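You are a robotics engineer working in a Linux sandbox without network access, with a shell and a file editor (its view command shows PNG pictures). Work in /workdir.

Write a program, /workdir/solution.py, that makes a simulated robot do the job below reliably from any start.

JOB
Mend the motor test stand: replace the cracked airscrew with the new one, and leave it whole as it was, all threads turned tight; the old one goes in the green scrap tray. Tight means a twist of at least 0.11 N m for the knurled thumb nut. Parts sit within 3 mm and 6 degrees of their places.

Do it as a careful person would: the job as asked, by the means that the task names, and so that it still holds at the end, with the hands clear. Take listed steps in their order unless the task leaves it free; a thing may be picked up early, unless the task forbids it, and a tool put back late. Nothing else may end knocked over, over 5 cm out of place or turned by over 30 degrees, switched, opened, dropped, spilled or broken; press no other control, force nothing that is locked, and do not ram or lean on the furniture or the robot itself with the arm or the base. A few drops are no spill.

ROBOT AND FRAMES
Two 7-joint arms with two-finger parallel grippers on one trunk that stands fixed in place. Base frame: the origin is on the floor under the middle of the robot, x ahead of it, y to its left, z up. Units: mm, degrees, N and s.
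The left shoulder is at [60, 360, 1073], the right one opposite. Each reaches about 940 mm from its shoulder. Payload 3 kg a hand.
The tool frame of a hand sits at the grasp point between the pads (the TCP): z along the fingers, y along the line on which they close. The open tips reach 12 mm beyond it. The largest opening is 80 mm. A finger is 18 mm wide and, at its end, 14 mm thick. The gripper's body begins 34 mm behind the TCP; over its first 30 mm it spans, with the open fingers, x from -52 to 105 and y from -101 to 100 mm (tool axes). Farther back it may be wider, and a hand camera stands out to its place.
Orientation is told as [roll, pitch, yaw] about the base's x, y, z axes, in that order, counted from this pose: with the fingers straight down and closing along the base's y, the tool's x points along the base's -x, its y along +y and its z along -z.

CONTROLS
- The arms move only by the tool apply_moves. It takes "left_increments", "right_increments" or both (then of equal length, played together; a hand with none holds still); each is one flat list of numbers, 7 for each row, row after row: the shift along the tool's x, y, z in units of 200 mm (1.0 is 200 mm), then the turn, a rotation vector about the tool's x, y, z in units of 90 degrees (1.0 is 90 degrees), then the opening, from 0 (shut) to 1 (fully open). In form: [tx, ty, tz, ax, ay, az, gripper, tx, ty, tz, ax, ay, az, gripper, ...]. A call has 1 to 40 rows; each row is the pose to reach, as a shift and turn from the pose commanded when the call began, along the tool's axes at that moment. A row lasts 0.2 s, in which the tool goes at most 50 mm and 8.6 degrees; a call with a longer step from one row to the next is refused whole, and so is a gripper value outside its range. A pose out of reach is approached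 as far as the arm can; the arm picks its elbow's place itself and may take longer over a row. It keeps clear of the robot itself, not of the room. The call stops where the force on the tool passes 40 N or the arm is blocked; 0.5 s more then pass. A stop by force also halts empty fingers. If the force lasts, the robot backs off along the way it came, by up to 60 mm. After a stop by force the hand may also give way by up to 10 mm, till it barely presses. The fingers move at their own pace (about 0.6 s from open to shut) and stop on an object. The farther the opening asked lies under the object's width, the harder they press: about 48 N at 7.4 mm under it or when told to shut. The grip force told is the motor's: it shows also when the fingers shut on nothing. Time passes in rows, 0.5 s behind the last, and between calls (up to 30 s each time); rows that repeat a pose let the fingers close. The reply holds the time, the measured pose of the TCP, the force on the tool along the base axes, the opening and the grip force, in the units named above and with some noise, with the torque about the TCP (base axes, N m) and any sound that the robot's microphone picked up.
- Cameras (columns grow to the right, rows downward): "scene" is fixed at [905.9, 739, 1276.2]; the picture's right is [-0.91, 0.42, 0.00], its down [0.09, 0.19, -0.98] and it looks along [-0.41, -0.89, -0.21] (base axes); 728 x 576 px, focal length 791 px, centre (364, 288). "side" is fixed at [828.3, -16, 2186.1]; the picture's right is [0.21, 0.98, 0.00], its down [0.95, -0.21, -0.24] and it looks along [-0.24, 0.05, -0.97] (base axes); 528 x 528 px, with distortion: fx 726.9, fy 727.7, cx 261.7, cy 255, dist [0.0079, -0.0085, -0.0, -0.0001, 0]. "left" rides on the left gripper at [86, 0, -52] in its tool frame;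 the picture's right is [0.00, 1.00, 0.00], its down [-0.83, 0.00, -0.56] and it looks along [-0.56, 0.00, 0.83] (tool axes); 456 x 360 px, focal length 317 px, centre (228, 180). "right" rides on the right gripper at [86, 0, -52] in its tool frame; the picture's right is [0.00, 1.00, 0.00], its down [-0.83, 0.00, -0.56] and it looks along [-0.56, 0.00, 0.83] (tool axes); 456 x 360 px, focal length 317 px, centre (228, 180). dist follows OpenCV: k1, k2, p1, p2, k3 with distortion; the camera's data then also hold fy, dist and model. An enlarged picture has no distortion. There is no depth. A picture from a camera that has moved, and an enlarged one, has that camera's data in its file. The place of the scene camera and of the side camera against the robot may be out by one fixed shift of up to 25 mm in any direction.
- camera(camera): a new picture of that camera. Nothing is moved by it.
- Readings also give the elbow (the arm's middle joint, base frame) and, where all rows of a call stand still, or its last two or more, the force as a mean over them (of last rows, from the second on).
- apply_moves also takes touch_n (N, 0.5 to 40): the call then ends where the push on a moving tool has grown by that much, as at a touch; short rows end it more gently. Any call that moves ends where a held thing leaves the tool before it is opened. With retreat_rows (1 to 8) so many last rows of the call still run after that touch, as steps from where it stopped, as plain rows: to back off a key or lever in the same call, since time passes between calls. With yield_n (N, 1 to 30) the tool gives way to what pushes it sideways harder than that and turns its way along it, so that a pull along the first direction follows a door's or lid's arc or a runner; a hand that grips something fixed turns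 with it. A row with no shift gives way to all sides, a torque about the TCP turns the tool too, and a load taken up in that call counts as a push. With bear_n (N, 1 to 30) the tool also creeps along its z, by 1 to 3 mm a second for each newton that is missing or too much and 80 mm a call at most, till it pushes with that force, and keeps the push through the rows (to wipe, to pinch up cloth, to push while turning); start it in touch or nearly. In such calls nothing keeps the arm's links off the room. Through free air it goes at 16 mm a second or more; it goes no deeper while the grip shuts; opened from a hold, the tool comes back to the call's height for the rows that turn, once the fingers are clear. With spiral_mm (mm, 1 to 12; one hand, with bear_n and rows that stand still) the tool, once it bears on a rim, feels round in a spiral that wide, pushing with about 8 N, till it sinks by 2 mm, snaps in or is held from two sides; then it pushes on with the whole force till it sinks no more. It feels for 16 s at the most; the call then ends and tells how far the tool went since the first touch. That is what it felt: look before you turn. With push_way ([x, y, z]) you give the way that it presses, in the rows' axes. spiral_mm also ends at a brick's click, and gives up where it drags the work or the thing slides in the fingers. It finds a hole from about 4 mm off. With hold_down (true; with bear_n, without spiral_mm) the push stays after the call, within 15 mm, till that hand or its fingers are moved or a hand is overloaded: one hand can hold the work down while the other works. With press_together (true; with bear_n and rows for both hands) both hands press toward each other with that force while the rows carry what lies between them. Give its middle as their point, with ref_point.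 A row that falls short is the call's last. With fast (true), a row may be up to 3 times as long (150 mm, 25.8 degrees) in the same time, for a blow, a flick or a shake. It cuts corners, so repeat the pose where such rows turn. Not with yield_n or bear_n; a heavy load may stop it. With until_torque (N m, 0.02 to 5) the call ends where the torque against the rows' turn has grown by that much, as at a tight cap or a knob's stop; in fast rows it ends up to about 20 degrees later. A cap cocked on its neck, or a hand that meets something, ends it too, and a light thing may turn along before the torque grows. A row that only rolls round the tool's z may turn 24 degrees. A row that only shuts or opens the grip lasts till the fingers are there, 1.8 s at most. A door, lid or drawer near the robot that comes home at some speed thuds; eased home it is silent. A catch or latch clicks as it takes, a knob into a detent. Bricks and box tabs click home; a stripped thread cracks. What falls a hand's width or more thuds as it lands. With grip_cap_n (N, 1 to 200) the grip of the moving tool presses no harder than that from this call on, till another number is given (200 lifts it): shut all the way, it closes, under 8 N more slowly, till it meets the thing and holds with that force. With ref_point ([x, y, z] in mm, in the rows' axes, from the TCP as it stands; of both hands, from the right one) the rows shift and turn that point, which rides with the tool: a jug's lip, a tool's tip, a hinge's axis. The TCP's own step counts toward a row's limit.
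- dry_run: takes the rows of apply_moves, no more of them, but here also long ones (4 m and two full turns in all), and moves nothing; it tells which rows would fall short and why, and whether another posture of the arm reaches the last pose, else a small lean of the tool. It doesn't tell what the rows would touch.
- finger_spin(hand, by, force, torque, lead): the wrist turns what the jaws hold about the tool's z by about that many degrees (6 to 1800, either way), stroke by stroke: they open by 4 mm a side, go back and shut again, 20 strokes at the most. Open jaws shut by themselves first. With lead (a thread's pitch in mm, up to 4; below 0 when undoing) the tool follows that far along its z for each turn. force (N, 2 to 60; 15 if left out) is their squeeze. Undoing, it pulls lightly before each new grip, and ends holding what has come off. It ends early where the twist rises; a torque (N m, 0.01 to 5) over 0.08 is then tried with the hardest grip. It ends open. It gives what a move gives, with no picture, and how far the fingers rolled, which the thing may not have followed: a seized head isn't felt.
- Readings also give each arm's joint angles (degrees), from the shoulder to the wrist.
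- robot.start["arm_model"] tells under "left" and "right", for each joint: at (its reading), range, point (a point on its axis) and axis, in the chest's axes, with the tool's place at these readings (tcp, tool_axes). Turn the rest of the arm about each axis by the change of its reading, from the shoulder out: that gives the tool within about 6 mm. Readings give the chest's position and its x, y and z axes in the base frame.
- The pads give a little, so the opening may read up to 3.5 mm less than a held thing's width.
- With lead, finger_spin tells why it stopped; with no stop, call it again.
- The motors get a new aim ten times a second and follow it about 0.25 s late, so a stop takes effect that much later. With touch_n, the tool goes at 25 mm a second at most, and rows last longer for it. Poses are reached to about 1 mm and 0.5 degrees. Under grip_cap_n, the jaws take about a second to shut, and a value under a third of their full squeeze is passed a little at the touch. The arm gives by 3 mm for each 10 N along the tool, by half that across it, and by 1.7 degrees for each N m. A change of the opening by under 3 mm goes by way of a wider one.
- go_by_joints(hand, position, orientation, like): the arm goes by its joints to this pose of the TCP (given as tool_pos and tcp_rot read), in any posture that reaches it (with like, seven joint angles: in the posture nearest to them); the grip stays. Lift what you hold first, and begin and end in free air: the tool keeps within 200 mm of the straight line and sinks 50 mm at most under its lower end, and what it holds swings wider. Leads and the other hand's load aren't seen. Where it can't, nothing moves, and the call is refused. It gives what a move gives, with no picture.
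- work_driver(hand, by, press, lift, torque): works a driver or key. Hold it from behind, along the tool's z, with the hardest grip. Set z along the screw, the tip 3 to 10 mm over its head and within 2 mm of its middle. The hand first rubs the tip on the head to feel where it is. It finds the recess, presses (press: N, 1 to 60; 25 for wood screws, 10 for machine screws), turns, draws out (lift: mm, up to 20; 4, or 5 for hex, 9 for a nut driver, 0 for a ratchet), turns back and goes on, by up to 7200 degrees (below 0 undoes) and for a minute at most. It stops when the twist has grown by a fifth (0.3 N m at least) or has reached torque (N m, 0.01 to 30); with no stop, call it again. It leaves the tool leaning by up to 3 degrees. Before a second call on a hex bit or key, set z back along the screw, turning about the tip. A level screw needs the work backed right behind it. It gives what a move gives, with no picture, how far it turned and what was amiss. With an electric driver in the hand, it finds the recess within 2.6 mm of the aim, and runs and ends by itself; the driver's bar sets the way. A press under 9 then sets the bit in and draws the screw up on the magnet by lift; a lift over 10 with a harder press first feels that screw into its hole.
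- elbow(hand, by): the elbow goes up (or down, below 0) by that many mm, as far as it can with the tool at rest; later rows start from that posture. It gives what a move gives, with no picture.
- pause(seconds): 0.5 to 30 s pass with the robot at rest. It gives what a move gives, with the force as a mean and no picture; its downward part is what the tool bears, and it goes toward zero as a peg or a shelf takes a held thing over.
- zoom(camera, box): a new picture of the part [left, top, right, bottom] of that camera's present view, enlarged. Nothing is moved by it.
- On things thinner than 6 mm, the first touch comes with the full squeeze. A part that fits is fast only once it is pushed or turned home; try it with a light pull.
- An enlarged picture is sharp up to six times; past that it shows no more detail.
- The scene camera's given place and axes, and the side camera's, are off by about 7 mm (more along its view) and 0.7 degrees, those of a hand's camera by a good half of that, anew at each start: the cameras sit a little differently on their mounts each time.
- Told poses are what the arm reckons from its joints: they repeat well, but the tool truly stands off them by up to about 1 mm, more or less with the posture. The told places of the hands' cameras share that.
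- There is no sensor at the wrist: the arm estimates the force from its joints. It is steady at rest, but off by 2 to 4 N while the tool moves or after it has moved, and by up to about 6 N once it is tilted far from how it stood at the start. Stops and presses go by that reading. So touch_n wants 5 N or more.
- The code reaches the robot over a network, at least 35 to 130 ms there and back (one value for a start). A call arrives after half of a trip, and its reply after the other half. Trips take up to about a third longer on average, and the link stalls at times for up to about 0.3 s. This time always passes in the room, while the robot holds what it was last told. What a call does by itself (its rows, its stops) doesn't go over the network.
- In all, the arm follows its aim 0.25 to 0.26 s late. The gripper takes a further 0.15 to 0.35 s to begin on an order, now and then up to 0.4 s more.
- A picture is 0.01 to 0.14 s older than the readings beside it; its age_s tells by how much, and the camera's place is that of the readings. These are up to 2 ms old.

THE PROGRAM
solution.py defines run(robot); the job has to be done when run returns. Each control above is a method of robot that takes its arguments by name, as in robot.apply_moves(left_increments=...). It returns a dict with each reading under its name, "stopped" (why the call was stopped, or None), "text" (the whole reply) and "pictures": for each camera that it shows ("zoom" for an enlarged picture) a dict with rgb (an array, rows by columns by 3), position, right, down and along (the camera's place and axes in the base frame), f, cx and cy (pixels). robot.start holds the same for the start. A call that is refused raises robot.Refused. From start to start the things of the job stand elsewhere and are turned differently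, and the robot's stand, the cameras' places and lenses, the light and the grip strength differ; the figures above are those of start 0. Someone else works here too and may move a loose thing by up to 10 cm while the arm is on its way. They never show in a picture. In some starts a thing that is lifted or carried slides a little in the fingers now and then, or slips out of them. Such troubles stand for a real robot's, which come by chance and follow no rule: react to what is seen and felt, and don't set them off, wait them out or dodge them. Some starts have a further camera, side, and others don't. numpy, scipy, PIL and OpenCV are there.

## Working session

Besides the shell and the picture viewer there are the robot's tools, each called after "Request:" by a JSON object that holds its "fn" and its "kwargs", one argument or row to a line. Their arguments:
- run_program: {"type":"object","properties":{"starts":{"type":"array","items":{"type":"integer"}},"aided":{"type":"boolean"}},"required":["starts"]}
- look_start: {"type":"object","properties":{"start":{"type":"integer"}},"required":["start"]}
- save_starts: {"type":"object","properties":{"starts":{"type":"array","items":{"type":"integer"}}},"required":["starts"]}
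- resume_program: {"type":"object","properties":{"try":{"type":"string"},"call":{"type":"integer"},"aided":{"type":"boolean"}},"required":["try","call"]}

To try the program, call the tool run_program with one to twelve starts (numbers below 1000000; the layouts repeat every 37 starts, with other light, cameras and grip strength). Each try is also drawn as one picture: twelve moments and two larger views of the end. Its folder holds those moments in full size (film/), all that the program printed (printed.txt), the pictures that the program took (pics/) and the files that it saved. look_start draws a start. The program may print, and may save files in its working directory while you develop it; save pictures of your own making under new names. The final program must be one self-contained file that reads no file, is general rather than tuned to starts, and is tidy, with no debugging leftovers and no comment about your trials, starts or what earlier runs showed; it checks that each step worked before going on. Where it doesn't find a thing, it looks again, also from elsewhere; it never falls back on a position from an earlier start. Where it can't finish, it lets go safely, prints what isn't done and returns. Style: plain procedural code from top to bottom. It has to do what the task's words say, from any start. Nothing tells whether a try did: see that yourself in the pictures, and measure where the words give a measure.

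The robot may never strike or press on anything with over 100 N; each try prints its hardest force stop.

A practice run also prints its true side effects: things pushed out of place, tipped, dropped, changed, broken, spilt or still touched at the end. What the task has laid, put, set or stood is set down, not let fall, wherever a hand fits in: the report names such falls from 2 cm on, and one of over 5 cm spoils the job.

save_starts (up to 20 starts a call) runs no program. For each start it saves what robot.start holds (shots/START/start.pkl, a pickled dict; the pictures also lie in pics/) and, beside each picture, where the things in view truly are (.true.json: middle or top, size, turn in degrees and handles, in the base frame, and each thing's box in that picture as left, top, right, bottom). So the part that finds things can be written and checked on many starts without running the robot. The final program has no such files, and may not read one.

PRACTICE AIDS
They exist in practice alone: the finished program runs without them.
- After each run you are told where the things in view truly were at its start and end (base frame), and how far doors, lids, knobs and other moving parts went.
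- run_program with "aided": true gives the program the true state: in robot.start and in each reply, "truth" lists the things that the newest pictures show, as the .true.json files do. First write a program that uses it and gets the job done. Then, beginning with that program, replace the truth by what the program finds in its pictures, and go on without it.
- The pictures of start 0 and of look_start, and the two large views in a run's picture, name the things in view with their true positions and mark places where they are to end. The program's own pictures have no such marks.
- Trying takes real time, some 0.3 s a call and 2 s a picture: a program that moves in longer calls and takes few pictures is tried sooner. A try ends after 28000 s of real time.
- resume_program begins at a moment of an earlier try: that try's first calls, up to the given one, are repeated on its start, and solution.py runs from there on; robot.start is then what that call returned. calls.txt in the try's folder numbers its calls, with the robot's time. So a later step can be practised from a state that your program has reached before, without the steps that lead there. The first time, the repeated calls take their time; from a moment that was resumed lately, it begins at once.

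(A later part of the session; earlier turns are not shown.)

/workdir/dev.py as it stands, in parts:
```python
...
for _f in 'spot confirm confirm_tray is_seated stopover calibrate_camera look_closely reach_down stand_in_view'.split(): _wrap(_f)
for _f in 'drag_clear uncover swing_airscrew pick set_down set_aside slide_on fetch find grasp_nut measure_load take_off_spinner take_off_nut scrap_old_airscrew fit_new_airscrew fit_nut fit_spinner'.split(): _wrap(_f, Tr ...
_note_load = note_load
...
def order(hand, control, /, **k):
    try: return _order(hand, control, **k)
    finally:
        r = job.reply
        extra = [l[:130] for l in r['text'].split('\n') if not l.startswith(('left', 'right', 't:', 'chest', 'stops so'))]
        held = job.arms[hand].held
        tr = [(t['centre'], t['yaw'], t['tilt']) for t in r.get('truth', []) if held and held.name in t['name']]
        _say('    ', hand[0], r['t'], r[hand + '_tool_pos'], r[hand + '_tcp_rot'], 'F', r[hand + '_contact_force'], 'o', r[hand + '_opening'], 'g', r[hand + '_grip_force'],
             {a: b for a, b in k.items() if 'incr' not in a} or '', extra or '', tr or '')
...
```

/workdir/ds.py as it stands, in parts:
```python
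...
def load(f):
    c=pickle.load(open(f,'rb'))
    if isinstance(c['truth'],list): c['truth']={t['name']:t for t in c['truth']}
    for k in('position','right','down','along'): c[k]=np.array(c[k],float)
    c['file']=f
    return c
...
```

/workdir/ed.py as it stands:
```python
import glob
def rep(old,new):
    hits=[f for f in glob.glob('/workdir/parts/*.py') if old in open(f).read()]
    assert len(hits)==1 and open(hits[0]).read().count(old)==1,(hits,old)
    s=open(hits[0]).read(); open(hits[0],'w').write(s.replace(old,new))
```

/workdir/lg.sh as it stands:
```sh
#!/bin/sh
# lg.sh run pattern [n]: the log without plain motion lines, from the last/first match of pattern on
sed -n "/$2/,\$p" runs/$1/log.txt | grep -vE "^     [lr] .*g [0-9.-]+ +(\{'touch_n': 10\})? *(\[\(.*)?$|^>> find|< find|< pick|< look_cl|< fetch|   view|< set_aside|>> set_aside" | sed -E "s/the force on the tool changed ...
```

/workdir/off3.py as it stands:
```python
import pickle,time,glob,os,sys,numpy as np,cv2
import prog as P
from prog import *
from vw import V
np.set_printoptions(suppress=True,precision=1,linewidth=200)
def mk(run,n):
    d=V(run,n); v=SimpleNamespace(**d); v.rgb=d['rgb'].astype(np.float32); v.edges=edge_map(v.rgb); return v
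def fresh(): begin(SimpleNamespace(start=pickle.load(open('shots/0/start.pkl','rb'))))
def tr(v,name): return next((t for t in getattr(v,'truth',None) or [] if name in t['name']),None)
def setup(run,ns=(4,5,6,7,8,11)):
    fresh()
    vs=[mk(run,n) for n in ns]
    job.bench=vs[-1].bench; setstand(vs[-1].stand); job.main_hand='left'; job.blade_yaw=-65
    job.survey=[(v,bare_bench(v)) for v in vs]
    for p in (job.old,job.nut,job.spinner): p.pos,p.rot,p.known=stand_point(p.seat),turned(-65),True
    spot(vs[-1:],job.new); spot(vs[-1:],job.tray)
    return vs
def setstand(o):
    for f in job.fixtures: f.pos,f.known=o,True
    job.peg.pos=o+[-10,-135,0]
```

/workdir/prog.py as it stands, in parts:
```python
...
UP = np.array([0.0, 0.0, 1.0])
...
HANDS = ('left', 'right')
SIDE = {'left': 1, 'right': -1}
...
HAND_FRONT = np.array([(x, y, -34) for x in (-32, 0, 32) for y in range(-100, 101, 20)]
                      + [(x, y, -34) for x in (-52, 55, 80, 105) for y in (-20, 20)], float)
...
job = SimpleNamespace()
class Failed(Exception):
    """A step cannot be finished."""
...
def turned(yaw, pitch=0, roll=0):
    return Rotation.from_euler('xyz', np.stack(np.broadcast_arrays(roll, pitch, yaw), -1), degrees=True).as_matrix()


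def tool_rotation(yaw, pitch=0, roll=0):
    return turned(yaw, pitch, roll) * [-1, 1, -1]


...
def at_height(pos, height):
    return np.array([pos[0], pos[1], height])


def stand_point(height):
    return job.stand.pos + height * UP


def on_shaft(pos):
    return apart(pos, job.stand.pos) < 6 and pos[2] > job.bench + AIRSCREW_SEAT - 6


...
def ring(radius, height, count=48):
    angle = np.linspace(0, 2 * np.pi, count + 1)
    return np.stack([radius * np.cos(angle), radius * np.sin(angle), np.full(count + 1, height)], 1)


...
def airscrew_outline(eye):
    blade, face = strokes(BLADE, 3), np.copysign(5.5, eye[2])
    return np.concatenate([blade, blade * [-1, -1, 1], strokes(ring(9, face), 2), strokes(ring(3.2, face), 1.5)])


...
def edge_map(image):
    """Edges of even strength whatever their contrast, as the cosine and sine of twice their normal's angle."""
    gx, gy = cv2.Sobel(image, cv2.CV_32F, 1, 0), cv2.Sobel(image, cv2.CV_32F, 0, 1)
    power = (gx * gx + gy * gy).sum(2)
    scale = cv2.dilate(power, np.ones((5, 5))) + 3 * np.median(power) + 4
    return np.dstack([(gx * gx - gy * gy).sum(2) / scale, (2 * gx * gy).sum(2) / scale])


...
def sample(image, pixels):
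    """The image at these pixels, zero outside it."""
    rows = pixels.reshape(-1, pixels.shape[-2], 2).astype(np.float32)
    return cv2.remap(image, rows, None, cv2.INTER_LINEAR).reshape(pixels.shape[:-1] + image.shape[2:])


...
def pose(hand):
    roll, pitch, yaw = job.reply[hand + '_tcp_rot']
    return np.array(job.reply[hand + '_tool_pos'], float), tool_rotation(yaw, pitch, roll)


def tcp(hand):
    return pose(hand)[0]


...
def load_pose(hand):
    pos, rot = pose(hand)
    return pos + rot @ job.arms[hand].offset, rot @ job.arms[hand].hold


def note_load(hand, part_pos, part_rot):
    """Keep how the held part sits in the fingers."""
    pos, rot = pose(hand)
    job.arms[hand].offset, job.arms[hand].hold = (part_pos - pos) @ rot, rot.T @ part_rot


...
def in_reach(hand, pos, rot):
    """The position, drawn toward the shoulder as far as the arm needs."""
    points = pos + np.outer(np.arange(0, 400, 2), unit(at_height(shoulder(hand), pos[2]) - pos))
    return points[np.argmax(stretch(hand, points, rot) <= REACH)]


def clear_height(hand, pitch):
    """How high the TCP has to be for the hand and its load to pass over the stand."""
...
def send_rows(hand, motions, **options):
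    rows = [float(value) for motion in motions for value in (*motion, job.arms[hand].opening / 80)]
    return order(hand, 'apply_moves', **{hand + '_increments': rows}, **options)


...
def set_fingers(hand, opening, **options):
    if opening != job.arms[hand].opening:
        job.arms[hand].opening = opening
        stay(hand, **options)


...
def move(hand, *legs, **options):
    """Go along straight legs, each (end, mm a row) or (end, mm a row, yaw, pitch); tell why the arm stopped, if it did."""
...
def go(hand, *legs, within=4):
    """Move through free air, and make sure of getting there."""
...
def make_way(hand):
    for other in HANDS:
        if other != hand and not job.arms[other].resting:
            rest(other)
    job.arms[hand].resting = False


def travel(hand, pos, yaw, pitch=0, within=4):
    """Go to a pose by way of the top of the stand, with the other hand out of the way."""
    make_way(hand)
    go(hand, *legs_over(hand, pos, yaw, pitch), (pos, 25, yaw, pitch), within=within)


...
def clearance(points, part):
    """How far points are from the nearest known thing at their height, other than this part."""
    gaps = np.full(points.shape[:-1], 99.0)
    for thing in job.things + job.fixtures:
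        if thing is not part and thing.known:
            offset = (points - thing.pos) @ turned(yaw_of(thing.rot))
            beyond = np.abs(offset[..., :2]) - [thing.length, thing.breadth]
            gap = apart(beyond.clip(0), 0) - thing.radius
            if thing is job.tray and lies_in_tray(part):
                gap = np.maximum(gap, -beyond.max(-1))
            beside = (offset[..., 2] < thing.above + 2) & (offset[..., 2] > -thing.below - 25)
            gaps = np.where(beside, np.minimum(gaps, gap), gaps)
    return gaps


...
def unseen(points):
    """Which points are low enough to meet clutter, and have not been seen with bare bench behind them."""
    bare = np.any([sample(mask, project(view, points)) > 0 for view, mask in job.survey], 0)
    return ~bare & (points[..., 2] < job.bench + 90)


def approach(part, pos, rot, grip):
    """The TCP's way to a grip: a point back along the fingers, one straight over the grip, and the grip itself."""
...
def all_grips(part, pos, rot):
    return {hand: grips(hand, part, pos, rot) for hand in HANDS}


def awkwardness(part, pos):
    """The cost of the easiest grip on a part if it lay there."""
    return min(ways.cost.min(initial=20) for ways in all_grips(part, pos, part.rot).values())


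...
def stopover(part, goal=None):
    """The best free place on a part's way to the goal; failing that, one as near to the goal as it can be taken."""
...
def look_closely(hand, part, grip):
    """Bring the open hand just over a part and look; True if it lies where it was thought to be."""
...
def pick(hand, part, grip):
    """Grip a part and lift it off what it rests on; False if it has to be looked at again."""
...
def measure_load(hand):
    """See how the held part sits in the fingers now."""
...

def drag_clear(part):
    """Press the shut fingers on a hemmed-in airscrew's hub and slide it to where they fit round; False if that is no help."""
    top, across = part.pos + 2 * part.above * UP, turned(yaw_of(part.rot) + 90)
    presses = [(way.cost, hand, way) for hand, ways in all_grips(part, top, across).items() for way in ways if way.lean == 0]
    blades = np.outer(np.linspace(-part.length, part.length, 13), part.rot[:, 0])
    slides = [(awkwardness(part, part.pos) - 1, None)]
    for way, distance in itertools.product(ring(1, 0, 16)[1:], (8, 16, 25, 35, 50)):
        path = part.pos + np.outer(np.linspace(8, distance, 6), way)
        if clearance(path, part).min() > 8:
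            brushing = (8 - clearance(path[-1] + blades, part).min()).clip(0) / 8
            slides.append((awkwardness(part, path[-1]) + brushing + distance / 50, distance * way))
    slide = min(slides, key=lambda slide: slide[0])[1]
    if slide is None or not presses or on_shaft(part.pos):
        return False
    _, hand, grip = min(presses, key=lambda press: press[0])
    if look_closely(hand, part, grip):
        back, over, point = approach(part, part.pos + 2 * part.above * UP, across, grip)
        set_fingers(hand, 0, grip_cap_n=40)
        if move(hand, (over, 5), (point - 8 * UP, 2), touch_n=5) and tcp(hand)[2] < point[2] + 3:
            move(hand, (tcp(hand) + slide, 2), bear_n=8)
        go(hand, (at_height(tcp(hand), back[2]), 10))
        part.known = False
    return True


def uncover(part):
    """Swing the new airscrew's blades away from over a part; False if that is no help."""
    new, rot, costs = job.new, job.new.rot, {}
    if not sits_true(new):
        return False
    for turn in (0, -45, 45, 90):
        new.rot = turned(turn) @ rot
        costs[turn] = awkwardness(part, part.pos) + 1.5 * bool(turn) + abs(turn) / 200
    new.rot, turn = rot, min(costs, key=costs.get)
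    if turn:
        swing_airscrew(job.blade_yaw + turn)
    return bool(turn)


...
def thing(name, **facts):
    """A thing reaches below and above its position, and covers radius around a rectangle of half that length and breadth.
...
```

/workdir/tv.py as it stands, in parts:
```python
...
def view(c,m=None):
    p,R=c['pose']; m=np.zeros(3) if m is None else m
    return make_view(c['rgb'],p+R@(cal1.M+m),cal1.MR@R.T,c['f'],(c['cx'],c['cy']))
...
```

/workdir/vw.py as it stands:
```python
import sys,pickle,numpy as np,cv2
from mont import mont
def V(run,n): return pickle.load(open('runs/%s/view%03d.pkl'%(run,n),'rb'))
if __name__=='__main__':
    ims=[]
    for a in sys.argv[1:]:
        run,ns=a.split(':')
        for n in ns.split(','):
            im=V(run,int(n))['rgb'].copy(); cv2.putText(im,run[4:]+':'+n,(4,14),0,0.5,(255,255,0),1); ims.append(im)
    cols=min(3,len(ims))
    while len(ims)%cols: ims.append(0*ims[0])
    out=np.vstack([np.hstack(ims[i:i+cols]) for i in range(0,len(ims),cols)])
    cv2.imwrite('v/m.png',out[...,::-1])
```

```bash
cd /workdir; cat > e3.py <<'E'
from ed import rep
rep("""    cell, half = 1.5, 62
""","""    cell, half = 1.5, 66
""")
rep("""    edges = cv2.GaussianBlur(edge_map(sample(view.rgb, pixels)) * seen[..., None], (0, 0), 1.3).astype(np.float32)
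""","""    edges = (edge_map(sample(view.rgb, pixels)) * seen[..., None]).astype(np.float32)
    edges = cv2.GaussianBlur(edges, (0, 0), 1) - cv2.GaussianBlur(edges, (0, 0), 3)
""")
rep("""        ends = (airscrew_outline(UP) @ rot.T)[..., :2] / cell + half
""","""        lines = airscrew_outline(UP @ rot) @ rot.T
        ends = (lines - lines[..., 2:] * view.axes[2] / view.axes[2, 2])[..., :2] / cell + half
""")
rep("""def legs_over(""","""def glide(hand, pos, rot, step):
    \"\"\"Go straight through free air to a pose of any orientation, turning evenly on the way.\"\"\"
    start, start_rot = pose(hand)
    way, turn = (pos - start) @ start_rot, Rotation.from_matrix(start_rot.T @ rot).as_rotvec(degrees=True)
    count = int(max(np.linalg.norm(way) / step, np.linalg.norm(turn) / 7.5)) + 1
    send_rows(hand, np.outer(np.arange(1, count + 3).clip(0, count) / count, np.append(way / 200, turn / 90)))
    if np.linalg.norm(tcp(hand) - pos) > 4 or np.abs(pose(hand)[1] - rot).max() > 0.07:
        raise Failed(f'the {hand} arm does not get to {pos.round()}')


def legs_over(""")
rep("""def slide_on(""","""def turn_over(hand):
    \"\"\"Turn the held airscrew over: the other hand pinches a blade and twists it half round between the opened fingers.\"\"\"
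    arm, part, other = job.arms[hand], job.arms[hand].held, HANDS[hand == 'left']
    travel(hand, stand_point(230) + [-80, -30, 0], -90 * SIDE[hand], arm.grip.lean)
    measure_load(hand)
    hub, rot = load_pose(hand)
    rot = rot @ turned(0 if rot[1, 0] * SIDE[other] > 0 else 180)
    blade, across = rot[:, 0], SIDE[hand] * rot @ -BLADE_NORMAL
    tool, pinch, clear = np.stack([np.cross(blade, across), across, -blade], 1), hub + 71 * blade, hub + 150 * blade
    twists = [tool @ turned(turn * SIDE[hand]) for turn in (0, 90, 180)]
    set_fingers(other, 30)
    try:
        glide(other, clear, tool, 25)
        glide(other, pinch, tool, 8)
        set_fingers(other, 0, grip_cap_n=25)
        arm.held = None
        set_fingers(hand, 70)
        for twisted in twists[1:]:
            glide(other, pinch, twisted, 8)
        arm.held = part
        note_load(hand, hub, rot @ turned(0, 0, 180))
        set_fingers(hand, part.width - 9)
    finally:
        set_fingers(other, 30)
        glide(other, clear, pose(other)[1], 8)
        glide(other, clear, twists[1], 8)
        glide(other, clear, tool, 8)
        glide(other, rest_place(other), tool_rotation(0), 25)
    measure_load(hand)


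def slide_on(""")
rep("""def rest(hand):
    place = np.array([430, 430 * SIDE[hand], clear_height(hand, 0) + 50])
    go(hand, *legs_over(hand, place, 0, 0), (place, 25, 0, 0))
""","""def rest_place(hand):
    return np.array([430, 430 * SIDE[hand], clear_height(hand, 0) + 50])


def rest(hand):
    go(hand, *legs_over(hand, rest_place(hand), 0, 0), (rest_place(hand), 25, 0, 0))
""")
rep("""TRAY_RIM = ""","""BLADE_NORMAL = np.array([0, 0.238, 0.971])      # near the tip
TRAY_RIM = """)
rep("""    if new.rot[2, 2] < 0:
        raise Failed('the new airscrew lies upside down')
    if not slide_on(hand, plan.put, 10):
""","""    if new.rot[2, 2] < 0 and plan.pick.lean <= 5:
        turn_over(hand)
    if load_pose(hand)[1][2, 2] < 0 or not slide_on(hand, plan.put, 10):
""")
E
python3 e3.py; cat parts/*.py > prog.py; cat > t5.py <<'E'
from off3 import *
for hand,other in (('left','right'),('right','left')):
    rot=turned(90,180)
    rot = rot @ turned(0 if rot[1, 0] * SIDE[other] > 0 else 180)
    blade, across = rot[:, 0], SIDE[hand] * rot @ -BLADE_NORMAL
    tool=np.stack([np.cross(blade, across), across, -blade], 1)
    print(other,np.round(tool,2).tolist(),np.linalg.det(tool),np.round(tool_rotation(0,0,90*SIDE[hand]),2).tolist(), np.round((tool@turned(90*SIDE[hand]))[:,0],2))
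print(pickle.load(open('shots/0/start.pkl','rb'))['arm_model']['right'])
E
python3 t5.py; sed -i "s/for _f in 'drag_clear/for _f in 'turn_over drag_clear/" dev.py; grep -n "STATE" runs/021_start70/log.txt; grep -n "STATE\|DROP" runs/018_start60/log.txt
```

```text
right [[-0.97, 0.24, 0.0], [0.0, -0.0, 1.0], [0.24, 0.97, 0.0]] 0.999485 [[-1.0, 0.0, -0.0], [-0.0, 0.0, 1.0], [-0.0, 1.0, -0.0]] [ 0.2 -0.   1. ]
left [[-0.97, 0.24, -0.0], [0.0, 0.0, -1.0], [-0.24, -0.97, -0.0]] 0.999485 [[-1.0, -0.0, -0.0], [-0.0, 0.0, -1.0], [0.0, -1.0, -0.0]] [-0.2 -0.   1. ]
{'at': [14.93, 3.54, 5.11, 92.46, -0.31, 84.01, 20.06], 'range': [[-164.0, 164.0], [-99.0, 99.0], [-164.0, 164.0], [6.0, 174.0], [-164.0, 164.0], [-33.0, 179.0], [-209.0, 119.0]], 'point': [[60.0, -360.0, 0.0], [60.0, -360.0, 0.0], [78.8, -355.0, 315.4], [156.2, -326.7, 310.3], [523.2, -193.2, 352.3], [523.2, -193.2, 352.3], [605.8, -163.0, 245.4]], 'axis': [[0.0, 0.0, 1.0], [-0.2577, 0.9662, 0.0], [0.0596, 0.0159, 0.9981], [-0.3425, 0.9395, 0.0055], [0.9342, 0.3412, -0.1042], [-0.343, 0.9393, 0.0001], [0.0001, 0.0001, -1.0]], 'slides': [False, False, False, False, False, False, False], 'tcp': [605.9, -163.0, 145.4], 'tool_axes': [[-1.0, 0.0, -0.0001], [0.0, 1.0, 0.0001], [0.0001, 0.0001, -1.0]]}
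1:STATE 1 scrap_old_airscrew 332.4
24:STATE 2 fit_new_airscrew 353.6
39:STATE 3 fit_new_airscrew 373.9
67:STATE 4 fit_new_airscrew 411.4
94:STATE 5 fit_new_airscrew 456.5
130:DROP 1 cracked airscrew [ -12.8 -229.8   45.5] t 341.1
174:DROP 2 new airscrew [ -0.9  -0.9 135. ] t 389.7
```

```bash
cd /workdir; python3 - <<'E'
from ed import rep
rep("tool @ turned(turn * SIDE[hand]) for","tool @ turned(turn * SIDE[other]) for")
rep("np.array([0, 0.238, 0.971])      # near the tip","np.array([0, 0.238, 0.9713])    # near the tip")
E
python3 mk.py 018_start60 state_2 fit_new_airscrew
```

```text
resume 018_start60 call ['89'] t 389.7
```

Request:
{"fn": "resume_program", "kwargs": {
  "try": "018_start60",
  "call": 89,
  "aided": true
}}

```text
start 60: the program ran to its end; ended at 412 s after 6 calls; force stops 0; side effects: none; picture: runs/022_start60/film.png
truly, at the start (base frame, mm): new airscrew middle [650.0, -30.0, 890.0], turned 0.0 degrees; spinner middle [660.0, 105.0, 998.0], turned -90.0 degrees; cracked airscrew middle [660.0, 105.0, 971.0], turned -65.0 degrees; green scrap tray top [639.0, -124.0, 872.0], turned 104.0 degrees; stick cell middle [585.0, 310.0, 906.0], turned -90.0 degrees; stick cell middle [585.0, 342.0, 906.0], turned 0.0 degrees; stick cell middle [585.0, 374.0, 906.0], turned -90.0 degrees; stick cell middle [585.0, 406.0, 906.0], turned 90.0 degrees; stick cell middle [585.0, 438.0, 906.0], turned 0.0 degrees; stick cell middle [585.0, 470.0, 906.0], turned -90.0 degrees; field pack plug middle [585.0, 506.0, 900.0], turned -90.0 degrees; speed controller board middle [840.0, 290.0, 882.0], turned -90.0 degrees; field pack lead middle [618.0, 536.0, 903.0]; brass wool ball middle [820.0, 110.0, 888.0], turned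 -90.0 degrees; balance plug middle [585.0, 540.0, 897.0], turned -90.0 degrees; scrap tray middle [639.0, -124.0, 880.0], turned 104.0 degrees
truly, at the end (base frame, mm): new airscrew middle [591.0, 111.0, 873.0], turned -108.0 degrees; knurled thumb nut middle [739.0, 205.0, 875.0], turned 154.0 degrees; spinner middle [710.0, 215.0, 886.0], turned -90.0 degrees; cracked airscrew middle [647.0, -126.0, 877.0], turned -166.0 degrees; green scrap tray top [639.0, -124.0, 872.0], turned 104.0 degrees; stick cell middle [585.0, 438.0, 906.0], turned 0.0 degrees; stick cell middle [585.0, 406.0, 906.0], turned 90.0 degrees; stick cell middle [585.0, 470.0, 906.0], turned -90.0 degrees; stick cell middle [585.0, 374.0, 906.0], turned -90.0 degrees; stick cell middle [585.0, 342.0, 906.0], turned 0.0 degrees; field pack plug middle [585.0, 506.0, 900.0], turned -90.0 degrees; stick cell middle [585.0, 310.0, 906.0], turned -90.0 degrees; balance plug middle [585.0, 540.0, 897.0], turned -90.0 degrees; field pack lead middle [618.0, 536.0, 903.0]; balance lead middle [586.0, 588.0, 894.0]; field pack middle [715.0, 605.0, 882.0], turned 180.0 degrees
truly, parts that move: temperature dial turns from 0 (shut) to 240 (open) degrees: 0 at the start, 0 to 0 on the way, 0 at the end; fume fan switch turns from -12 (shut) to 12 (open) degrees: -12 at the start, -12 to -12 on the way, -12 at the end; fan rotor turns from 0 (shut) to 360 (open) degrees: 0 at the start, 0 to 0 on the way, 0 at the end
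Stopped: no hand can take the new airscrew from where it lies. Not done: fit the new airscrew; screw the thumb nut tight; push the spinner on.
t 411.8 real 35 views 2
```

```bash
cd /workdir; r=$(ls runs | tail -1); echo $r; grep -E "^>> |truth" runs/$r/log.txt | cut -c1-140 | head -30; sed -n '/>> turn_over/,/< slide_on/p' runs/$r/log.txt | cut -c1-210 | head -50
```

```text
022_start60
>> fit_new_airscrew
>> find new airscrew
   truth [591. 111. 873.] rel [-69.1   5.9   5.4] -108.0 tilt 180
>> fetch new airscrew ([660.1 105.1 971.1],R(114.5,1.00))
>> drag_clear new airscrew
```

```bash
cd /workdir; cat > e4.py <<'E'
from ed import rep
s=open('parts/f_handle.py').read()
a,b=s.index('def drag_clear'),s.index('def uncover')
rep(s[a:b],'''def best_slide(part, tool):
    """The shift over the bench that frees a part best and has room for the hand on it; None if none helps."""
    hand = (part.above + 12) * UP + HAND_FRONT @ tool.T
    blades = np.outer(np.linspace(-part.length, part.length, 13), part.rot[:, 0])
    slides = [(awkwardness(part, part.pos) - 1, None)]
    for way, distance in itertools.product(ring(1, 0, 16)[1:], (8, 16, 25, 35, 50, 70)):
        path = part.pos + np.outer(np.linspace(8, distance, 6), way)
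        if clearance(path, part).min() > 8 and clearance(path[:, None] + hand, part).min() > 0:
            brushing = (8 - clearance(path[-1] + blades, part).min()).clip(0) / 8
            slides.append((awkwardness(part, path[-1]) + brushing + 2 * unseen(path)[-1] + distance / 50, distance * way))
    return min(slides, key=lambda slide: slide[0])[1]


def drag_clear(part):
    """Press the shut fingers on a hemmed-in airscrew's hub and slide it to where they fit round; False if that is no help."""
    top = thing(part.name, width=-7, leans=(0, -20, 20, -30, 30), pos=part.pos + part.above * UP, radius=9)
    top.bad_grips = part.bad_grips
    presses = [(way.cost, hand, way) for hand, ways in all_grips(top, top.pos, top.rot).items() for way in ways]
    if on_shaft(part.pos) or not presses:
        return False
    _, hand, grip = min(presses, key=lambda press: press[0])
    slide = best_slide(part, tool_rotation(grip.yaw, grip.pitch))
    if slide is not None and look_closely(hand, part, grip):
        back, over, point = approach(top, part.pos + part.above * UP, top.rot, grip)
        set_fingers(hand, 0, grip_cap_n=40)
        if move(hand, (over, 5), (point - 8 * UP, 2), touch_n=5) and tcp(hand)[2] < point[2] + 3:
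            move(hand, (tcp(hand) + slide, 2), bear_n=8, push_way=(-UP @ pose(hand)[1]).tolist())
        else:
            part.bad_grips.append((part.pos, hand, grip))
        go(hand, (tcp(hand) + 10 * UP - 30 * pose(hand)[1][:, 2], 10), within=8)
        part.pos, part.known = at_height(tcp(hand), part.pos[2]), False
    return slide is not None


''')
rep("if thing is not part and thing.known:","if thing.name != part.name and thing.known:")
E
python3 e4.py; cat parts/*.py > prog.py; cat > t6.py <<'E'
from off3 import *
setup('018_start60'); o=job.stand.pos
job.old.known=False; job.nut.known=job.spinner.known=False
p=job.new; p.known=True
for rel,yaw in (((-69,6),-108),((-80,0),-90),((0,-70),0),((10,70),10),((75,0),80),((-60,-60),-45)):
    p.pos=o+[*rel,5.5]; p.rot=turned(yaw,180)
    t=time.time()
    top = thing(p.name, width=-7, leans=(0, -20, 20, -30, 30), pos=p.pos + p.above * UP, radius=9)
    presses = [(way.cost, hand, way) for hand, ways in all_grips(top, top.pos, top.rot).items() for way in ways]
    if not presses: print(rel,yaw,awkwardness(p,p.pos),'no press'); continue
    c,h,g=min(presses,key=lambda x:x[0]); s=best_slide(p,tool_rotation(g.yaw,g.pitch))
    print(rel,yaw,'%.1f'%awkwardness(p,p.pos),h,g,s,s is not None and '%.1f'%awkwardness(p,p.pos+s),'%.1fs'%(time.time()-t))
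E
python3 t6.py
```

```text
(-69, 6) -108 20.0 left (-5, -20.0, -20, 0, 1.02723369119147) [-26.8 -64.7   0. ] 0.5 1.1s
(-80, 0) -90 20.0 left (-5, -20.0, -20, 0, 0.7604232225638647) [ -0. -50.   0.] 1.2 0.7s
(0, -70) 0 20.0 left (40, -30.0, -30, 0, 2.138594808929297) [-70.   0.   0.] 0.8 0.3s
(10, 70) 10 20.0 left (-95, -30.0, -30, 0, 0.7810678310742991) [64.7 26.8  0. ] 0.1 0.8s
(75, 0) 80 20.0 left (-140, -20.0, -20, 0, 1.4792466676213685) [ 0. 70.  0.] 0.4 0.6s
(-60, -60) -45 20.0 left (10, -20.0, -20, 0, 0.8018591257778347) [-49.5 -49.5   0. ] 0.5 0.9s
```

```bash
cd /workdir; python3 mk.py 018_start60 state_2 fit_new_airscrew
```

```text
resume 018_start60 call ['89'] t 389.7
```

Request:
{"fn": "resume_program", "kwargs": {
  "try": "018_start60",
  "call": 89,
  "aided": true
}}

```text
start 60: the program ran to its end; ended at 755 s after 79 calls; force stops 0; side effects: none; picture: runs/023_start60/film.png
truly, at the start (base frame, mm): new airscrew middle [650.0, -30.0, 890.0], turned 0.0 degrees; spinner middle [660.0, 105.0, 998.0], turned -90.0 degrees; cracked airscrew middle [660.0, 105.0, 971.0], turned -65.0 degrees; green scrap tray top [639.0, -124.0, 872.0], turned 104.0 degrees; stick cell middle [585.0, 310.0, 906.0], turned -90.0 degrees; stick cell middle [585.0, 342.0, 906.0], turned 0.0 degrees; stick cell middle [585.0, 374.0, 906.0], turned -90.0 degrees; stick cell middle [585.0, 406.0, 906.0], turned 90.0 degrees; stick cell middle [585.0, 438.0, 906.0], turned 0.0 degrees; stick cell middle [585.0, 470.0, 906.0], turned -90.0 degrees; field pack plug middle [585.0, 506.0, 900.0], turned -90.0 degrees; speed controller board middle [840.0, 290.0, 882.0], turned -90.0 degrees; field pack lead middle [618.0, 536.0, 903.0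]; brass wool ball middle [820.0, 110.0, 888.0], turned -90.0 degrees; balance plug middle [585.0, 540.0, 897.0], turned -90.0 degrees; scrap tray middle [639.0, -124.0, 880.0], turned 104.0 degrees
truly, at the end (base frame, mm): new airscrew middle [660.0, 105.0, 971.0], turned -66.0 degrees; spinner middle [660.0, 105.0, 998.0], turned -90.0 degrees; cracked airscrew middle [647.0, -126.0, 877.0], turned -166.0 degrees; green scrap tray top [639.0, -124.0, 872.0], turned 104.0 degrees; stick cell middle [585.0, 438.0, 906.0], turned 0.0 degrees; stick cell middle [585.0, 406.0, 906.0], turned 90.0 degrees; stick cell middle [585.0, 470.0, 906.0], turned -90.0 degrees; stick cell middle [585.0, 374.0, 906.0], turned -90.0 degrees; field pack plug middle [585.0, 506.0, 900.0], turned -90.0 degrees; balance plug middle [585.0, 540.0, 897.0], turned -90.0 degrees; field pack lead middle [618.0, 536.0, 903.0]; balance lead middle [586.0, 588.0, 894.0]; field pack middle [715.0, 605.0, 882.0], turned 180.0 degrees; scrap tray middle [639.0, -124.0, 880.0], turned 104.0 degrees; nut driver middle [805.0, 420.0, 877.0], turned 180.0 degrees
truly, parts that move: top steel drawer cabinet drawer slides from 0 (shut) to 315 (open) mm: 0 at the start, 0 to 0 on the way, 0 at the end
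The stand is mended.
t 755.3 real 596 views 15
```

```bash
cd /workdir; r=$(ls runs | tail -1); echo $r; grep -E "^>> |truth" runs/$r/log.txt | cut -c1-140 | head -30; sed -n '/>> turn_over/,/< slide_on/p' runs/$r/log.txt | cut -c1-210 | head -50
```

```text
023_start60
>> fit_new_airscrew
>> find new airscrew
   truth [591. 111. 873.] rel [-69.1   5.9   5.4] -108.0 tilt 180
>> fetch new airscrew ([660.1 105.1 971.1],R(114.5,1.00))
>> drag_clear new airscrew
>> fit_new_airscrew
>> find new airscrew
>> fetch new airscrew ([660.1 105.1 971.1],R(114.5,1.00))
>> pick left new airscrew G(y-108 p0 l0 s0 c0.49)
>> turn_over left
>> measure_load left
>> measure_load left
>> slide_on left G(y-65 p0 l0 s0 c0.00) 10
>> measure_load left
>> fit_nut
>> find new airscrew
>> find thumb nut
>> fetch thumb nut ([660.1 105.1 984.1],R(-0.0,1.00))
>> pick left thumb nut G(y-170 p0 l0 s0 c0.61)
>> slide_on left G(y-170 p0 l0 s0 c0.10) 8
>> fit_spinner
>> find new airscrew
>> find spinner
>> fetch spinner ([660.1 105.1 990.6],R(-0.0,1.00))
>> pick left spinner G(y-125 p0 l0 s0 c0.10)
>> slide_on left G(y-125 p0 l0 s0 c0.06) 14
>> turn_over left
     l 463.2 [580.1, 75.3, 1097.6] [-0.1, -0.1, -90.1] F [-0.7, 1.0, -0.6] o 18.1 g 35.3   [([580.0, 75.0, 1090.0], -90.0, 180)]
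>> measure_load left
   view 7 left
  < measure_load -> None
     r 465.8 [430.4, -430.8, 1090.6] [-0.2, -0.3, 0.4] F [2.4, -1.6, -1.6] o 30.3 g 0.1   
     r 470.0 [579.0, -74.5, 1089.2] [90.1, 13.8, -0.3] F [1.8, -0.9, 0.1] o 30.3 g 0.0   
     r 473.0 [580.1, 5.1, 1088.8] [90.5, 13.7, -0.1] F [0.8, -0.1, -0.5] o 30.3 g 0.1   
     r 475.9 [580.1, 5.0, 1088.8] [90.4, 13.6, -0.1] F [0.7, -0.5, -0.1] o 1.0 g 34.7 {'grip_cap_n': 25}  
     l 477.9 [580.0, 75.4, 1097.5] [-0.1, 0.1, -90.1] F [-1.8, 0.6, 0.8] o 69.8 g 0.1   
     r 481.3 [579.9, 4.5, 1088.9] [92.2, -76.3, -2.1] F [2.6, -1.3, 0.5] o 1.0 g 33.7   
     r 487.2 [579.4, 4.8, 1089.1] [-90.2, -13.9, 179.7] F [1.8, -0.9, -1.0] o 1.0 g 34.3   
  load [0.2 0.2 8.2] tilt 0.3 yaw -90.2
     l 491.4 [580.1, 75.6, 1097.5] [-0.1, 0.1, -90.1] F [-0.3, 0.2, -0.3] o 18.1 g 35.2   [([580.0, 75.0, 1088.0], -90.0, 1)]
     r 493.2 [579.2, 4.8, 1088.8] [-90.2, -14.0, 179.7] F [1.9, -0.7, -0.7] o 29.9 g 0.1   
     r 496.2 [579.3, -74.7, 1089.1] [-90.2, -14.0, 179.7] F [3.9, 0.4, -0.8] o 29.9 g 0.0   
     r 499.6 [579.4, -74.3, 1088.8] [90.1, -76.3, -0.3] F [2.5, 0.3, -1.0] o 29.9 g 0.0   
     r 503.2 [579.6, -74.6, 1088.0] [90.5, 13.9, 0.0] F [2.1, -0.1, 0.0] o 29.9 g 0.1   
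     r 507.5 [428.4, -429.5, 1091.8] [0.2, 0.0, -0.1] F [2.3, -0.1, -0.4] o 29.9 g 0.0   
>> measure_load left
   view 8 left
  load [1.2 0.2 8.6] tilt -1.3 yaw -90.4
  < measure_load -> None
  < turn_over -> None
>> slide_on left G(y-65 p0 l0 s0 c0.00) 10
     l 509.8 [660.9, 103.5, 1012.8] [0.2, -0.1, -65.3] F [-1.2, -0.3, 0.0] o 18.1 g 35.1   [([661.0, 103.0, 1004.0], -65.0, 0)]
     l 511.9 [661.0, 103.6, 1001.6] [0.2, -0.1, -65.3] F [-0.9, 0.5, 1.3] o 18.1 g 35.5 {'touch_n': 6} ["stopped in row 8 (left hand): the force on the tool changed by as much as was asked; the commanded pose n
     l 516.4 [660.2, 105.1, 980.5] [0.2, 0.0, -65.8] F [-1.3, 0.7, 1.4] o 17.9 g 35.3 {'bear_n': 10, 'spiral_mm': 3.5, 'push_way': [0.0017453283658983088, -0.003490646098658944, 0.9999923845803571]} ['the left 
  < slide_on -> True
```

```bash
cd /workdir; cat > x_kin.py <<'E'

def measure_load(hand): pass
def survey():
    job.bench = 895.0
    for hand in HANDS:
        for X, Y in ((610, 5), (610, 205), (760, 5), (760, 205)):
          for lean in ((-15,) if Y == 5 else (5,)):
            job.stand.pos = np.array([X, Y, job.bench])
            arm = job.arms[hand]
            make_way(hand)
            arm.held, arm.gripped, arm.grip = job.new, -10, SimpleNamespace(lean=lean)
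            arm.offset, arm.hold = np.array([0, 0, 9.0]), tool_rotation(0, lean).T @ turned(0, 180)
            t = job.reply['t']
            try: turn_over(hand); print(hand, X, Y, lean, 'ok', round(job.reply['t'] - t), np.round(job.reply[HANDS[hand == 'left'] + '_joint angles']))
            except Failed as e: print(hand, X, Y, lean, e, job.reply['text'][-300:])
            arm.held = None
    raise Failed('end')
E
cat prog.py dev.py x_kin.py > solution.py
```

```text
(no output)
```

Request:
{"fn": "run_program", "kwargs": {
  "starts": [0],
  "aided": true
}}

```text
start 0: the program ran to its end; ended at 305 s after 99 calls; force stops 0; side effects: none; picture: runs/024_start0/film.png
truly, at the start (base frame, mm): new airscrew middle [600.0, 20.0, 890.0], turned 0.0 degrees; spinner middle [610.0, 155.0, 998.0], turned -90.0 degrees; cracked airscrew middle [610.0, 155.0, 971.0], turned -65.0 degrees; green scrap tray top [697.0, -78.0, 872.0], turned -90.0 degrees; scrap tray middle [697.0, -78.0, 880.0], turned -90.0 degrees; speed controller board middle [790.0, 340.0, 882.0], turned -90.0 degrees; brass wool ball middle [770.0, 160.0, 888.0], turned -90.0 degrees
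truly, at the end (base frame, mm): new airscrew middle [600.0, 20.0, 890.0], turned 0.0 degrees; spinner middle [610.0, 155.0, 998.0], turned -90.0 degrees; cracked airscrew middle [610.0, 155.0, 971.0], turned -65.0 degrees; green scrap tray top [697.0, -78.0, 872.0], turned -90.0 degrees; field pack middle [665.0, 655.0, 882.0], turned 180.0 degrees; nut driver middle [755.0, 470.0, 877.0], turned 180.0 degrees; speed controller board middle [790.0, 340.0, 882.0], turned -90.0 degrees
truly, parts that move: fan rotor turns from 0 (shut) to 360 (open) degrees: 0 at the start, 0 to 0 on the way, 0 at the end; fume fan switch turns from -12 (shut) to 12 (open) degrees: -12 at the start, -12 to -12 on the way, -12 at the end; temperature dial turns from 0 (shut) to 240 (open) degrees: 0 at the start, 0 to 0 on the way, 0 at the end; soldering station switch turns from -12 (shut) to 12 (open) degrees: -12 at the start, -12 to -12 on the way, -12 at the end
left 610 5 -15 ok 43 [ 25. -38. -30. 142. -19.  72.   7.]
left 610 205 5 ok 40 [ 28. -39. -32. 142. -21.  74.   8.]
left 760 5 -15 ok 39 [ 30. -40. -34. 142. -22.  74.   9.]
left 760 205 5 ok 41 [ 32. -41. -36. 141. -23.  75.  10.]
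right 610 5 -15 ok 46 [-140.   45.  139.  141.  -28.   77.   15.]
right 610 205 5 ok 39 [-142.   43.  140.  141.  -27.   76.   14.]
right 760 5 -15 ok 41 [-139.   46.  138.  141.  -29.   77.   15.]
right 760 205 5 the right arm does not get to [ 680.  175. 1125.] right hand out of reach, approached as far as the arm can: row 1 (row 1: the arm is stretched; short by 24.0 mm and 0.0 degrees)
right joints allow a turn about the tool's z of: [170.0, -160.0]
chest position: [0.0, -0.0, 1073.1]
chest axes: [[1.0, 0.0, -0.0001], [0.0, 1.0, 0.0], [0.0001, 0.0, 1.0]]
Stopped: end. Not done: find the stand, the new airscrew and the tray; take the spinner off; take the thumb nut off; lay the cracked airscrew in the scrap tray; fit the new airscrew; screw the thumb nut tight; push the spinner on.
t 305.4 real 300 views 0
```

```bash
cd /workdir; python3 - <<'E'
from ed import rep
rep("""    travel(hand, stand_point(230) + [-80, -30, 0], -90 * SIDE[hand], arm.grip.lean)
""","""    attitude = -90 * SIDE[hand], arm.grip.lean
    travel(hand, in_reach(hand, stand_point(230) + [-80, -30, 0], tool_rotation(*attitude)), *attitude)
""")
s=open('dev.py').read()
s=s.replace("'o', r[hand + '_opening'],","'j%d,%d,%d' % tuple(r[hand + '_joint angles'][:3]), 'o', r[hand + '_opening'],")
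open('dev.py','w').write(s)
E
cat parts/*.py > prog.py; grep -nE "view [0-9]|calibrate|stand_in" runs/016_start10/log.txt | head -20 | tr '\n' ' ' | cut -c1-600; echo; grep -n -A14 ">> fit_spinner" runs/016_start10/log.txt | cut -c1-170 | head -40; tail -2 runs/016_start10/log.txt; sed -n 128,140p runs/016_start10/calls.txt
```

```text
4:   view 1 left 6:   view 2 left 7:  < calibrate_camera left -> None 8:   view 3 left 9:  < stand_in_view view3 -> ([764.2 156.  986.5],R(114.7,1.00),0.60) 11:   view 4 left 13:   view 5 left 15:   view 6 left 18:   view 7 left 20:   view 8 left 24:   view 9 right 26:   view 10 right 27:  < calibrate_camera right -> None 28:   view 11 right 43:   view 12 left 58:   view 13 left 70:   view 14 left 98:   view 15 left 115:   view 16 left 130:   view 17 left 

233:>> fit_spinner
234->> fetch spinner ([760.2 155.1 990.5],R(-0.0,1.00))
235->> find spinner
236-  < find -> None @[830.7 264.2 879.5] R(-0.0,1.00)
237->> pick left spinner G(y-110 p0 l0 a0 c0.09)
238-     l 620.9 [824.6, 265.9, 1041.7] [-0.3, 0.1, -109.8] F [-1.1, 0.1, 0.2] o 45.2 g 0.1   
239-     l 626.3 [830.3, 263.4, 929.2] [-0.3, 0.1, -109.8] F [-0.8, -0.3, -0.7] o 45.2 g 0.1 {'touch_n': 10}  
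240-   view 27 left
241-  < confirm view27 spinner -> True @[830.8 264.3 879.5] R(-0.0,1.00)
242-  < look_closely left spinner G(y-110 p0 l0 a0 c0.09) -> True @[830.8 264.3 879.5] R(-0.0,1.00)
243-     l 630.5 [831.2, 264.2, 880.7] [0.1, -0.2, -110.3] F [0.2, 0.6, 1.4] o 45.2 g 0.1 {'touch_n': 10}  
244-  < reach_down left spinner G(y-110 p0 l0 a0 c0.09) -> True @[830.8 264.3 879.5] R(-0.0,1.00)
245-     l 632.5 [831.2, 264.3, 880.5] [0.2, 0.0, -110.3] F [0.1, -0.5, 0.7] o 27.2 g 35.3 {'grip_cap_n': 40}  
246-  load [-0.1 -0.4  1. ] tilt -0.0 yaw -0.0
247-     l 634.4 [830.6, 264.8, 929.0] [0.2, 0.0, -109.8] F [-0.9, 0.4, -0.8] o 27.2 g 34.3   [([831.0, 264.0, 935.0], -89.0, 0)]
--
253:>> fit_spinner
254->> fetch spinner ([760.2 155.1 990.5],R(-0.0,1.00))
255->> find spinner
256-     l 644.2 [742.0, 242.4, 1047.6] [0.0, -0.3, -5.0] F [0.2, 0.5, -1.1] o 37.2 g 0.1   
257-     l 646.0 [742.0, 242.4, 1047.6] [0.0, -0.3, -5.0] F [-0.1, 0.5, -1.3] o 79.6 g 0.1   
258-   view 28 left
259-     l 649.9 [819.6, 308.5, 1046.8] [-0.4, -0.1, -94.8] F [-1.3, -0.8, 0.1] o 79.6 g 0.0   
260-   view 29 left
261-  < spot (view28,view29) spinner -> True @[879.3 350.4 881.5] R(101.7,-0.28)
262-  < find -> None @[879.3 350.4 881.5] R(101.7,-0.28)
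263-     l 659.0 [431.1, 430.9, 1091.3] [0.2, 0.0, 0.0] F [-0.5, 0.0, -0.7] o 79.6 g 0.0   
264-END [760.2 155.1 867.5] 114.91877774555483 {'left': array([ 89.5,  -2.4, -57.8]), 'right': array([ 86. ,   1.4, -48.9])}
     l 659.0 [431.1, 430.9, 1091.3] [0.2, 0.0, 0.0] F [-0.5, 0.0, -0.7] o 79.6 g 0.0   
END [760.2 155.1 867.5] 114.91877774555483 {'left': array([ 89.5,  -2.4, -57.8]), 'right': array([ 86. ,   1.4, -48.9])}
128 636.5 s apply_moves
129 637.5 s pause
130 639.5 s apply_moves
131 644.2 s apply_moves
132 646.0 s apply_moves
133 646.1 s camera
134 649.9 s apply_moves
135 650.0 s camera
136 659.0 s apply_moves
```

```bash
cd /workdir; cat > t7.py <<'E'
from off3 import *
setup('016_start10'); o=job.stand.pos
job.old.pos=job.tray.pos+9.5*UP; job.old.rot=job.tray.rot
job.new.pos,job.new.rot=stand_point(103.5),turned(-65)
job.spinner.pos=np.array([830,264,930.]); job.spinner.known=False
d=dict(bench=job.bench,blade_yaw=115.,main_hand='left',tight=True,t=639.5)
d['survey']=[(dict(eye=v.eye,axes=v.axes,f=v.f,centre=v.centre),m) for v,m in job.survey]
d['things']={t.name:{k:getattr(t,k) for k in ('pos','rot','known','laid')} for t in job.things+job.fixtures}
d['arms']={'left':dict(yaw=-110,pitch=0,opening=37,resting=False,camera=np.array([89.5,-2.4,-57.8]),calibrated=True),'right':dict(yaw=0,pitch=0,opening=80,resting=True,camera=np.array([86,1.4,-48.9]),calibrated=True)}
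pickle.dump(d,open('runs/016_start10/st01.pkl','wb'))
p=job.spinner; p.pos=np.array([879.3,350.4,881.5]); p.rot=turned(101.7,106); p.known=True
g=all_grips(p,p.pos,p.rot); print(np.sort(g['left'],order='cost')[:5])
print(stopover(p,(stand_point(123),np.eye(3))))
E
python3 t7.py; python3 mk.py 016_start10 st01 fit_spinner
```

```text
[(-48.3, -16., 90, 30, 3.6) (-48.3, -21., 85, 30, 3.7)]
(np.float64(10.348242965955682), namespace(hand='left', cost=np.float64(6.1446762872628735), pick=np.record((-48.3, -16.0, 90, 30, 3.628868021680217), dtype=[('yaw', '<f8'), ('pitch', '<f8'), ('lean', '<i8'), ('skew', '<i8'), ('cost', '<f8')]), put=np.record((-90.0, -16.0, 90, 30, 2.4115582655826557), dtype=[('yaw', '<f8'), ('pitch', '<f8'), ('lean', '<i8'), ('skew', '<i8'), ('cost', '<f8')])), (array([760.2, 295.1, 881.5]), array([[-0.1, -0.9,  0.5],
       [-0.2,  0.5,  0.8],
       [-1. , -0. , -0.3]])))
resume 016_start10 call ['130'] t 639.5
```

Request:
{"fn": "resume_program", "kwargs": {
  "try": "016_start10",
  "call": 130,
  "aided": true
}}

```text
start 10: the program ran to its end; ended at 876 s after 84 calls; force stops 0; side effects: none; picture: runs/025_start10/film.png
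truly, at the start (base frame, mm): new airscrew middle [750.0, 20.0, 890.0], turned 0.0 degrees; spinner middle [760.0, 155.0, 998.0], turned -90.0 degrees; cracked airscrew middle [760.0, 155.0, 971.0], turned -65.0 degrees; green scrap tray top [795.0, -86.0, 872.0], turned -91.0 degrees
truly, at the end (base frame, mm): new airscrew middle [760.0, 155.0, 971.0], turned -65.0 degrees; spinner middle [765.0, 301.0, 880.0], turned -179.0 degrees; cracked airscrew middle [800.0, -92.0, 877.0], turned 6.0 degrees; green scrap tray top [795.0, -90.0, 872.0], turned -90.0 degrees; stick cell middle [685.0, 424.0, 906.0], turned -90.0 degrees; stick cell middle [685.0, 456.0, 906.0], turned 90.0 degrees; stick cell middle [685.0, 392.0, 906.0], turned 0.0 degrees; stick cell middle [685.0, 488.0, 906.0], turned 0.0 degrees; stick cell middle [683.0, 360.0, 906.0], turned -90.0 degrees
truly, parts that move: temperature dial turns from 0 (shut) to 240 (open) degrees: 0 at the start, 0 to 0 on the way, 0 at the end; fume fan switch turns from -12 (shut) to 12 (open) degrees: -12 at the start, -12 to -12 on the way, -12 at the end; fan rotor turns from 0 (shut) to 360 (open) degrees: 0 at the start, 0 to 0 on the way, 0 at the end; top steel drawer cabinet drawer slides from 0 (shut) to 315 (open) mm: 0 at the start, 0 to 0 on the way, 0 at the end
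Stopped: it did not work in sixteen goes. Not done: push the spinner on.
t 876.0 real 414 views 19
```

```bash
cd /workdir; r=$(ls runs | tail -1); ./lg.sh $r "STATE 1 " 60 170
```

```text
STATE 1 fit_spinner 639.5
>> fit_spinner
  < spot (view1,view2) spinner -> True @[879.6 350.2 881.5] R(102.7,-0.28)
   truth [878. 356. 880.] rel [117.8 200.9  12.5] -140.0 tilt 105
>> fetch spinner ([760.2 155.1 990.5],R(-0.0,1.00))
>> uncover spinner
  < uncover -> False @[879.6 350.2 881.5] R(102.7,-0.28)
  < stopover spinner ([760.2 155.1 990.5],R(-0.0,1.00)) -> (10.35,{hand=left cost=6.15 pick=G(y-47 p-16 l90 s30 c3.63) put=G(y-90 p-16 l90 s30 c2.41)},([760.2 295.1 881.5
>> pick left spinner G(y-47 p-16 l90 s30 c3.63)
  < confirm view3 spinner -> True @[879.2 349.8 881.5] R(99.1,-0.28)
     l 674.7 [878.3, 351.6, 901.5] [0.9, -16.5, -51.0] j-7,57,10 o 54.6 g 0.1 {'touch_n': 10} ["stopped in row 11 (left hand): touch
  < reach_down left spinner G(y-51 p-16 l90 s30 c3.63) -> False @[879.2 349.8 881.5] R(99.1,-0.28)
  < fit_spinner -> False
STATE 2 fit_spinner 676.3
>> fit_spinner
>> fetch spinner ([760.2 155.1 990.5],R(-0.0,1.00))
>> uncover spinner
  < uncover -> False @[879.2 349.8 881.5] R(99.1,-0.28)
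  < stopover spinner ([760.2 155.1 990.5],R(-0.0,1.00)) -> (12.34,{hand=left cost=8.14 pick=G(y-51 p-16 l90 s30 c5.63) put=G(y-90 p-16 l90 s30 c2.41)},([760.2 295.1 881.5
>> pick left spinner G(y-51 p-16 l90 s30 c5.63)
  < confirm view4 spinner -> True @[879.4 349.6 881.5] R(99.6,-0.28)
     l 695.0 [879.8, 351.3, 900.7] [0.6, -16.6, -50.3] j-7,58,10 o 54.6 g 0.0 {'touch_n': 10} ["stopped in row 12 (left hand): touch
  < reach_down left spinner G(y-50 p-16 l90 s30 c5.63) -> False @[879.4 349.6 881.5] R(99.6,-0.28)
  < fit_spinner -> False
STATE 3 fit_spinner 696.8
>> fit_spinner
>> fetch spinner ([760.2 155.1 990.5],R(-0.0,1.00))
>> uncover spinner
  < uncover -> False @[879.4 349.6 881.5] R(99.6,-0.28)
  < stopover spinner ([760.2 155.1 990.5],R(-0.0,1.00)) -> (14.34,{hand=left cost=10.14 pick=G(y-50 p-16 l90 s30 c7.63) put=G(y-90 p-16 l90 s30 c2.41)},([760.2 295.1 881.
>> pick left spinner G(y-50 p-16 l90 s30 c7.63)
  < confirm view5 spinner -> True @[879.3 349.5 881.5] R(99.6,-0.28)
     l 715.4 [879.3, 350.9, 899.4] [0.9, -15.9, -50.7] j-7,58,10 o 54.6 g 0.0 {'touch_n': 10} ["stopped in row 11 (left hand): touch
  < reach_down left spinner G(y-50 p-16 l90 s30 c7.63) -> False @[879.3 349.5 881.5] R(99.6,-0.28)
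  < fit_spinner -> False
STATE 4 fit_spinner 717.2
>> fit_spinner
>> fetch spinner ([760.2 155.1 990.5],R(-0.0,1.00))
>> uncover spinner
  < uncover -> False @[879.3 349.5 881.5] R(99.6,-0.28)
  < stopover spinner ([760.2 155.1 990.5],R(-0.0,1.00)) -> (16.34,{hand=left cost=12.14 pick=G(y-50 p-16 l90 s30 c9.63) put=G(y-90 p-16 l90 s30 c2.41)},([760.2 295.1 881.
>> pick left spinner G(y-50 p-16 l90 s30 c9.63)
  < confirm view6 spinner -> True @[879.4 349.7 881.5] R(99.6,-0.28)
     l 736.2 [880.2, 350.9, 898.6] [0.7, -16.1, -50.5] j-7,58,10 o 54.6 g 0.0 {'touch_n': 10} ["stopped in row 11 (left hand): touch
  < reach_down left spinner G(y-50 p-16 l90 s30 c9.63) -> False @[879.4 349.7 881.5] R(99.6,-0.28)
  < fit_spinner -> False
STATE 5 fit_spinner 737.9
>> fit_spinner
>> fetch spinner ([760.2 155.1 990.5],R(-0.0,1.00))
>> uncover spinner
  < uncover -> False @[879.4 349.7 881.5] R(99.6,-0.28)
  < stopover spinner ([760.2 155.1 990.5],R(-0.0,1.00)) -> (18.34,{hand=left cost=14.14 pick=G(y-50 p-16 l90 s30 c11.63) put=G(y-90 p-16 l90 s30 c2.41)},([760.2 295.1 881
>> pick left spinner G(y-50 p-16 l90 s30 c11.63)
  < confirm view7 spinner -> True @[878.9 349.9 881.5] R(99.3,-0.28)
     l 755.3 [880.3, 350.4, 897.7] [0.6, -16.2, -50.8] j-7,59,11 o 54.6 g 0.0 {'touch_n': 10} ["stopped in row 11 (left hand): touch
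  < reach_down left spinner G(y-51 p-16 l90 s30 c11.63) -> False @[878.9 349.9 881.5] R(99.3,-0.28)
  < fit_spinner -> False
STATE 6 fit_spinner 757.1
>> fit_spinner
>> fetch spinner ([760.2 155.1 990.5],R(-0.0,1.00))
```

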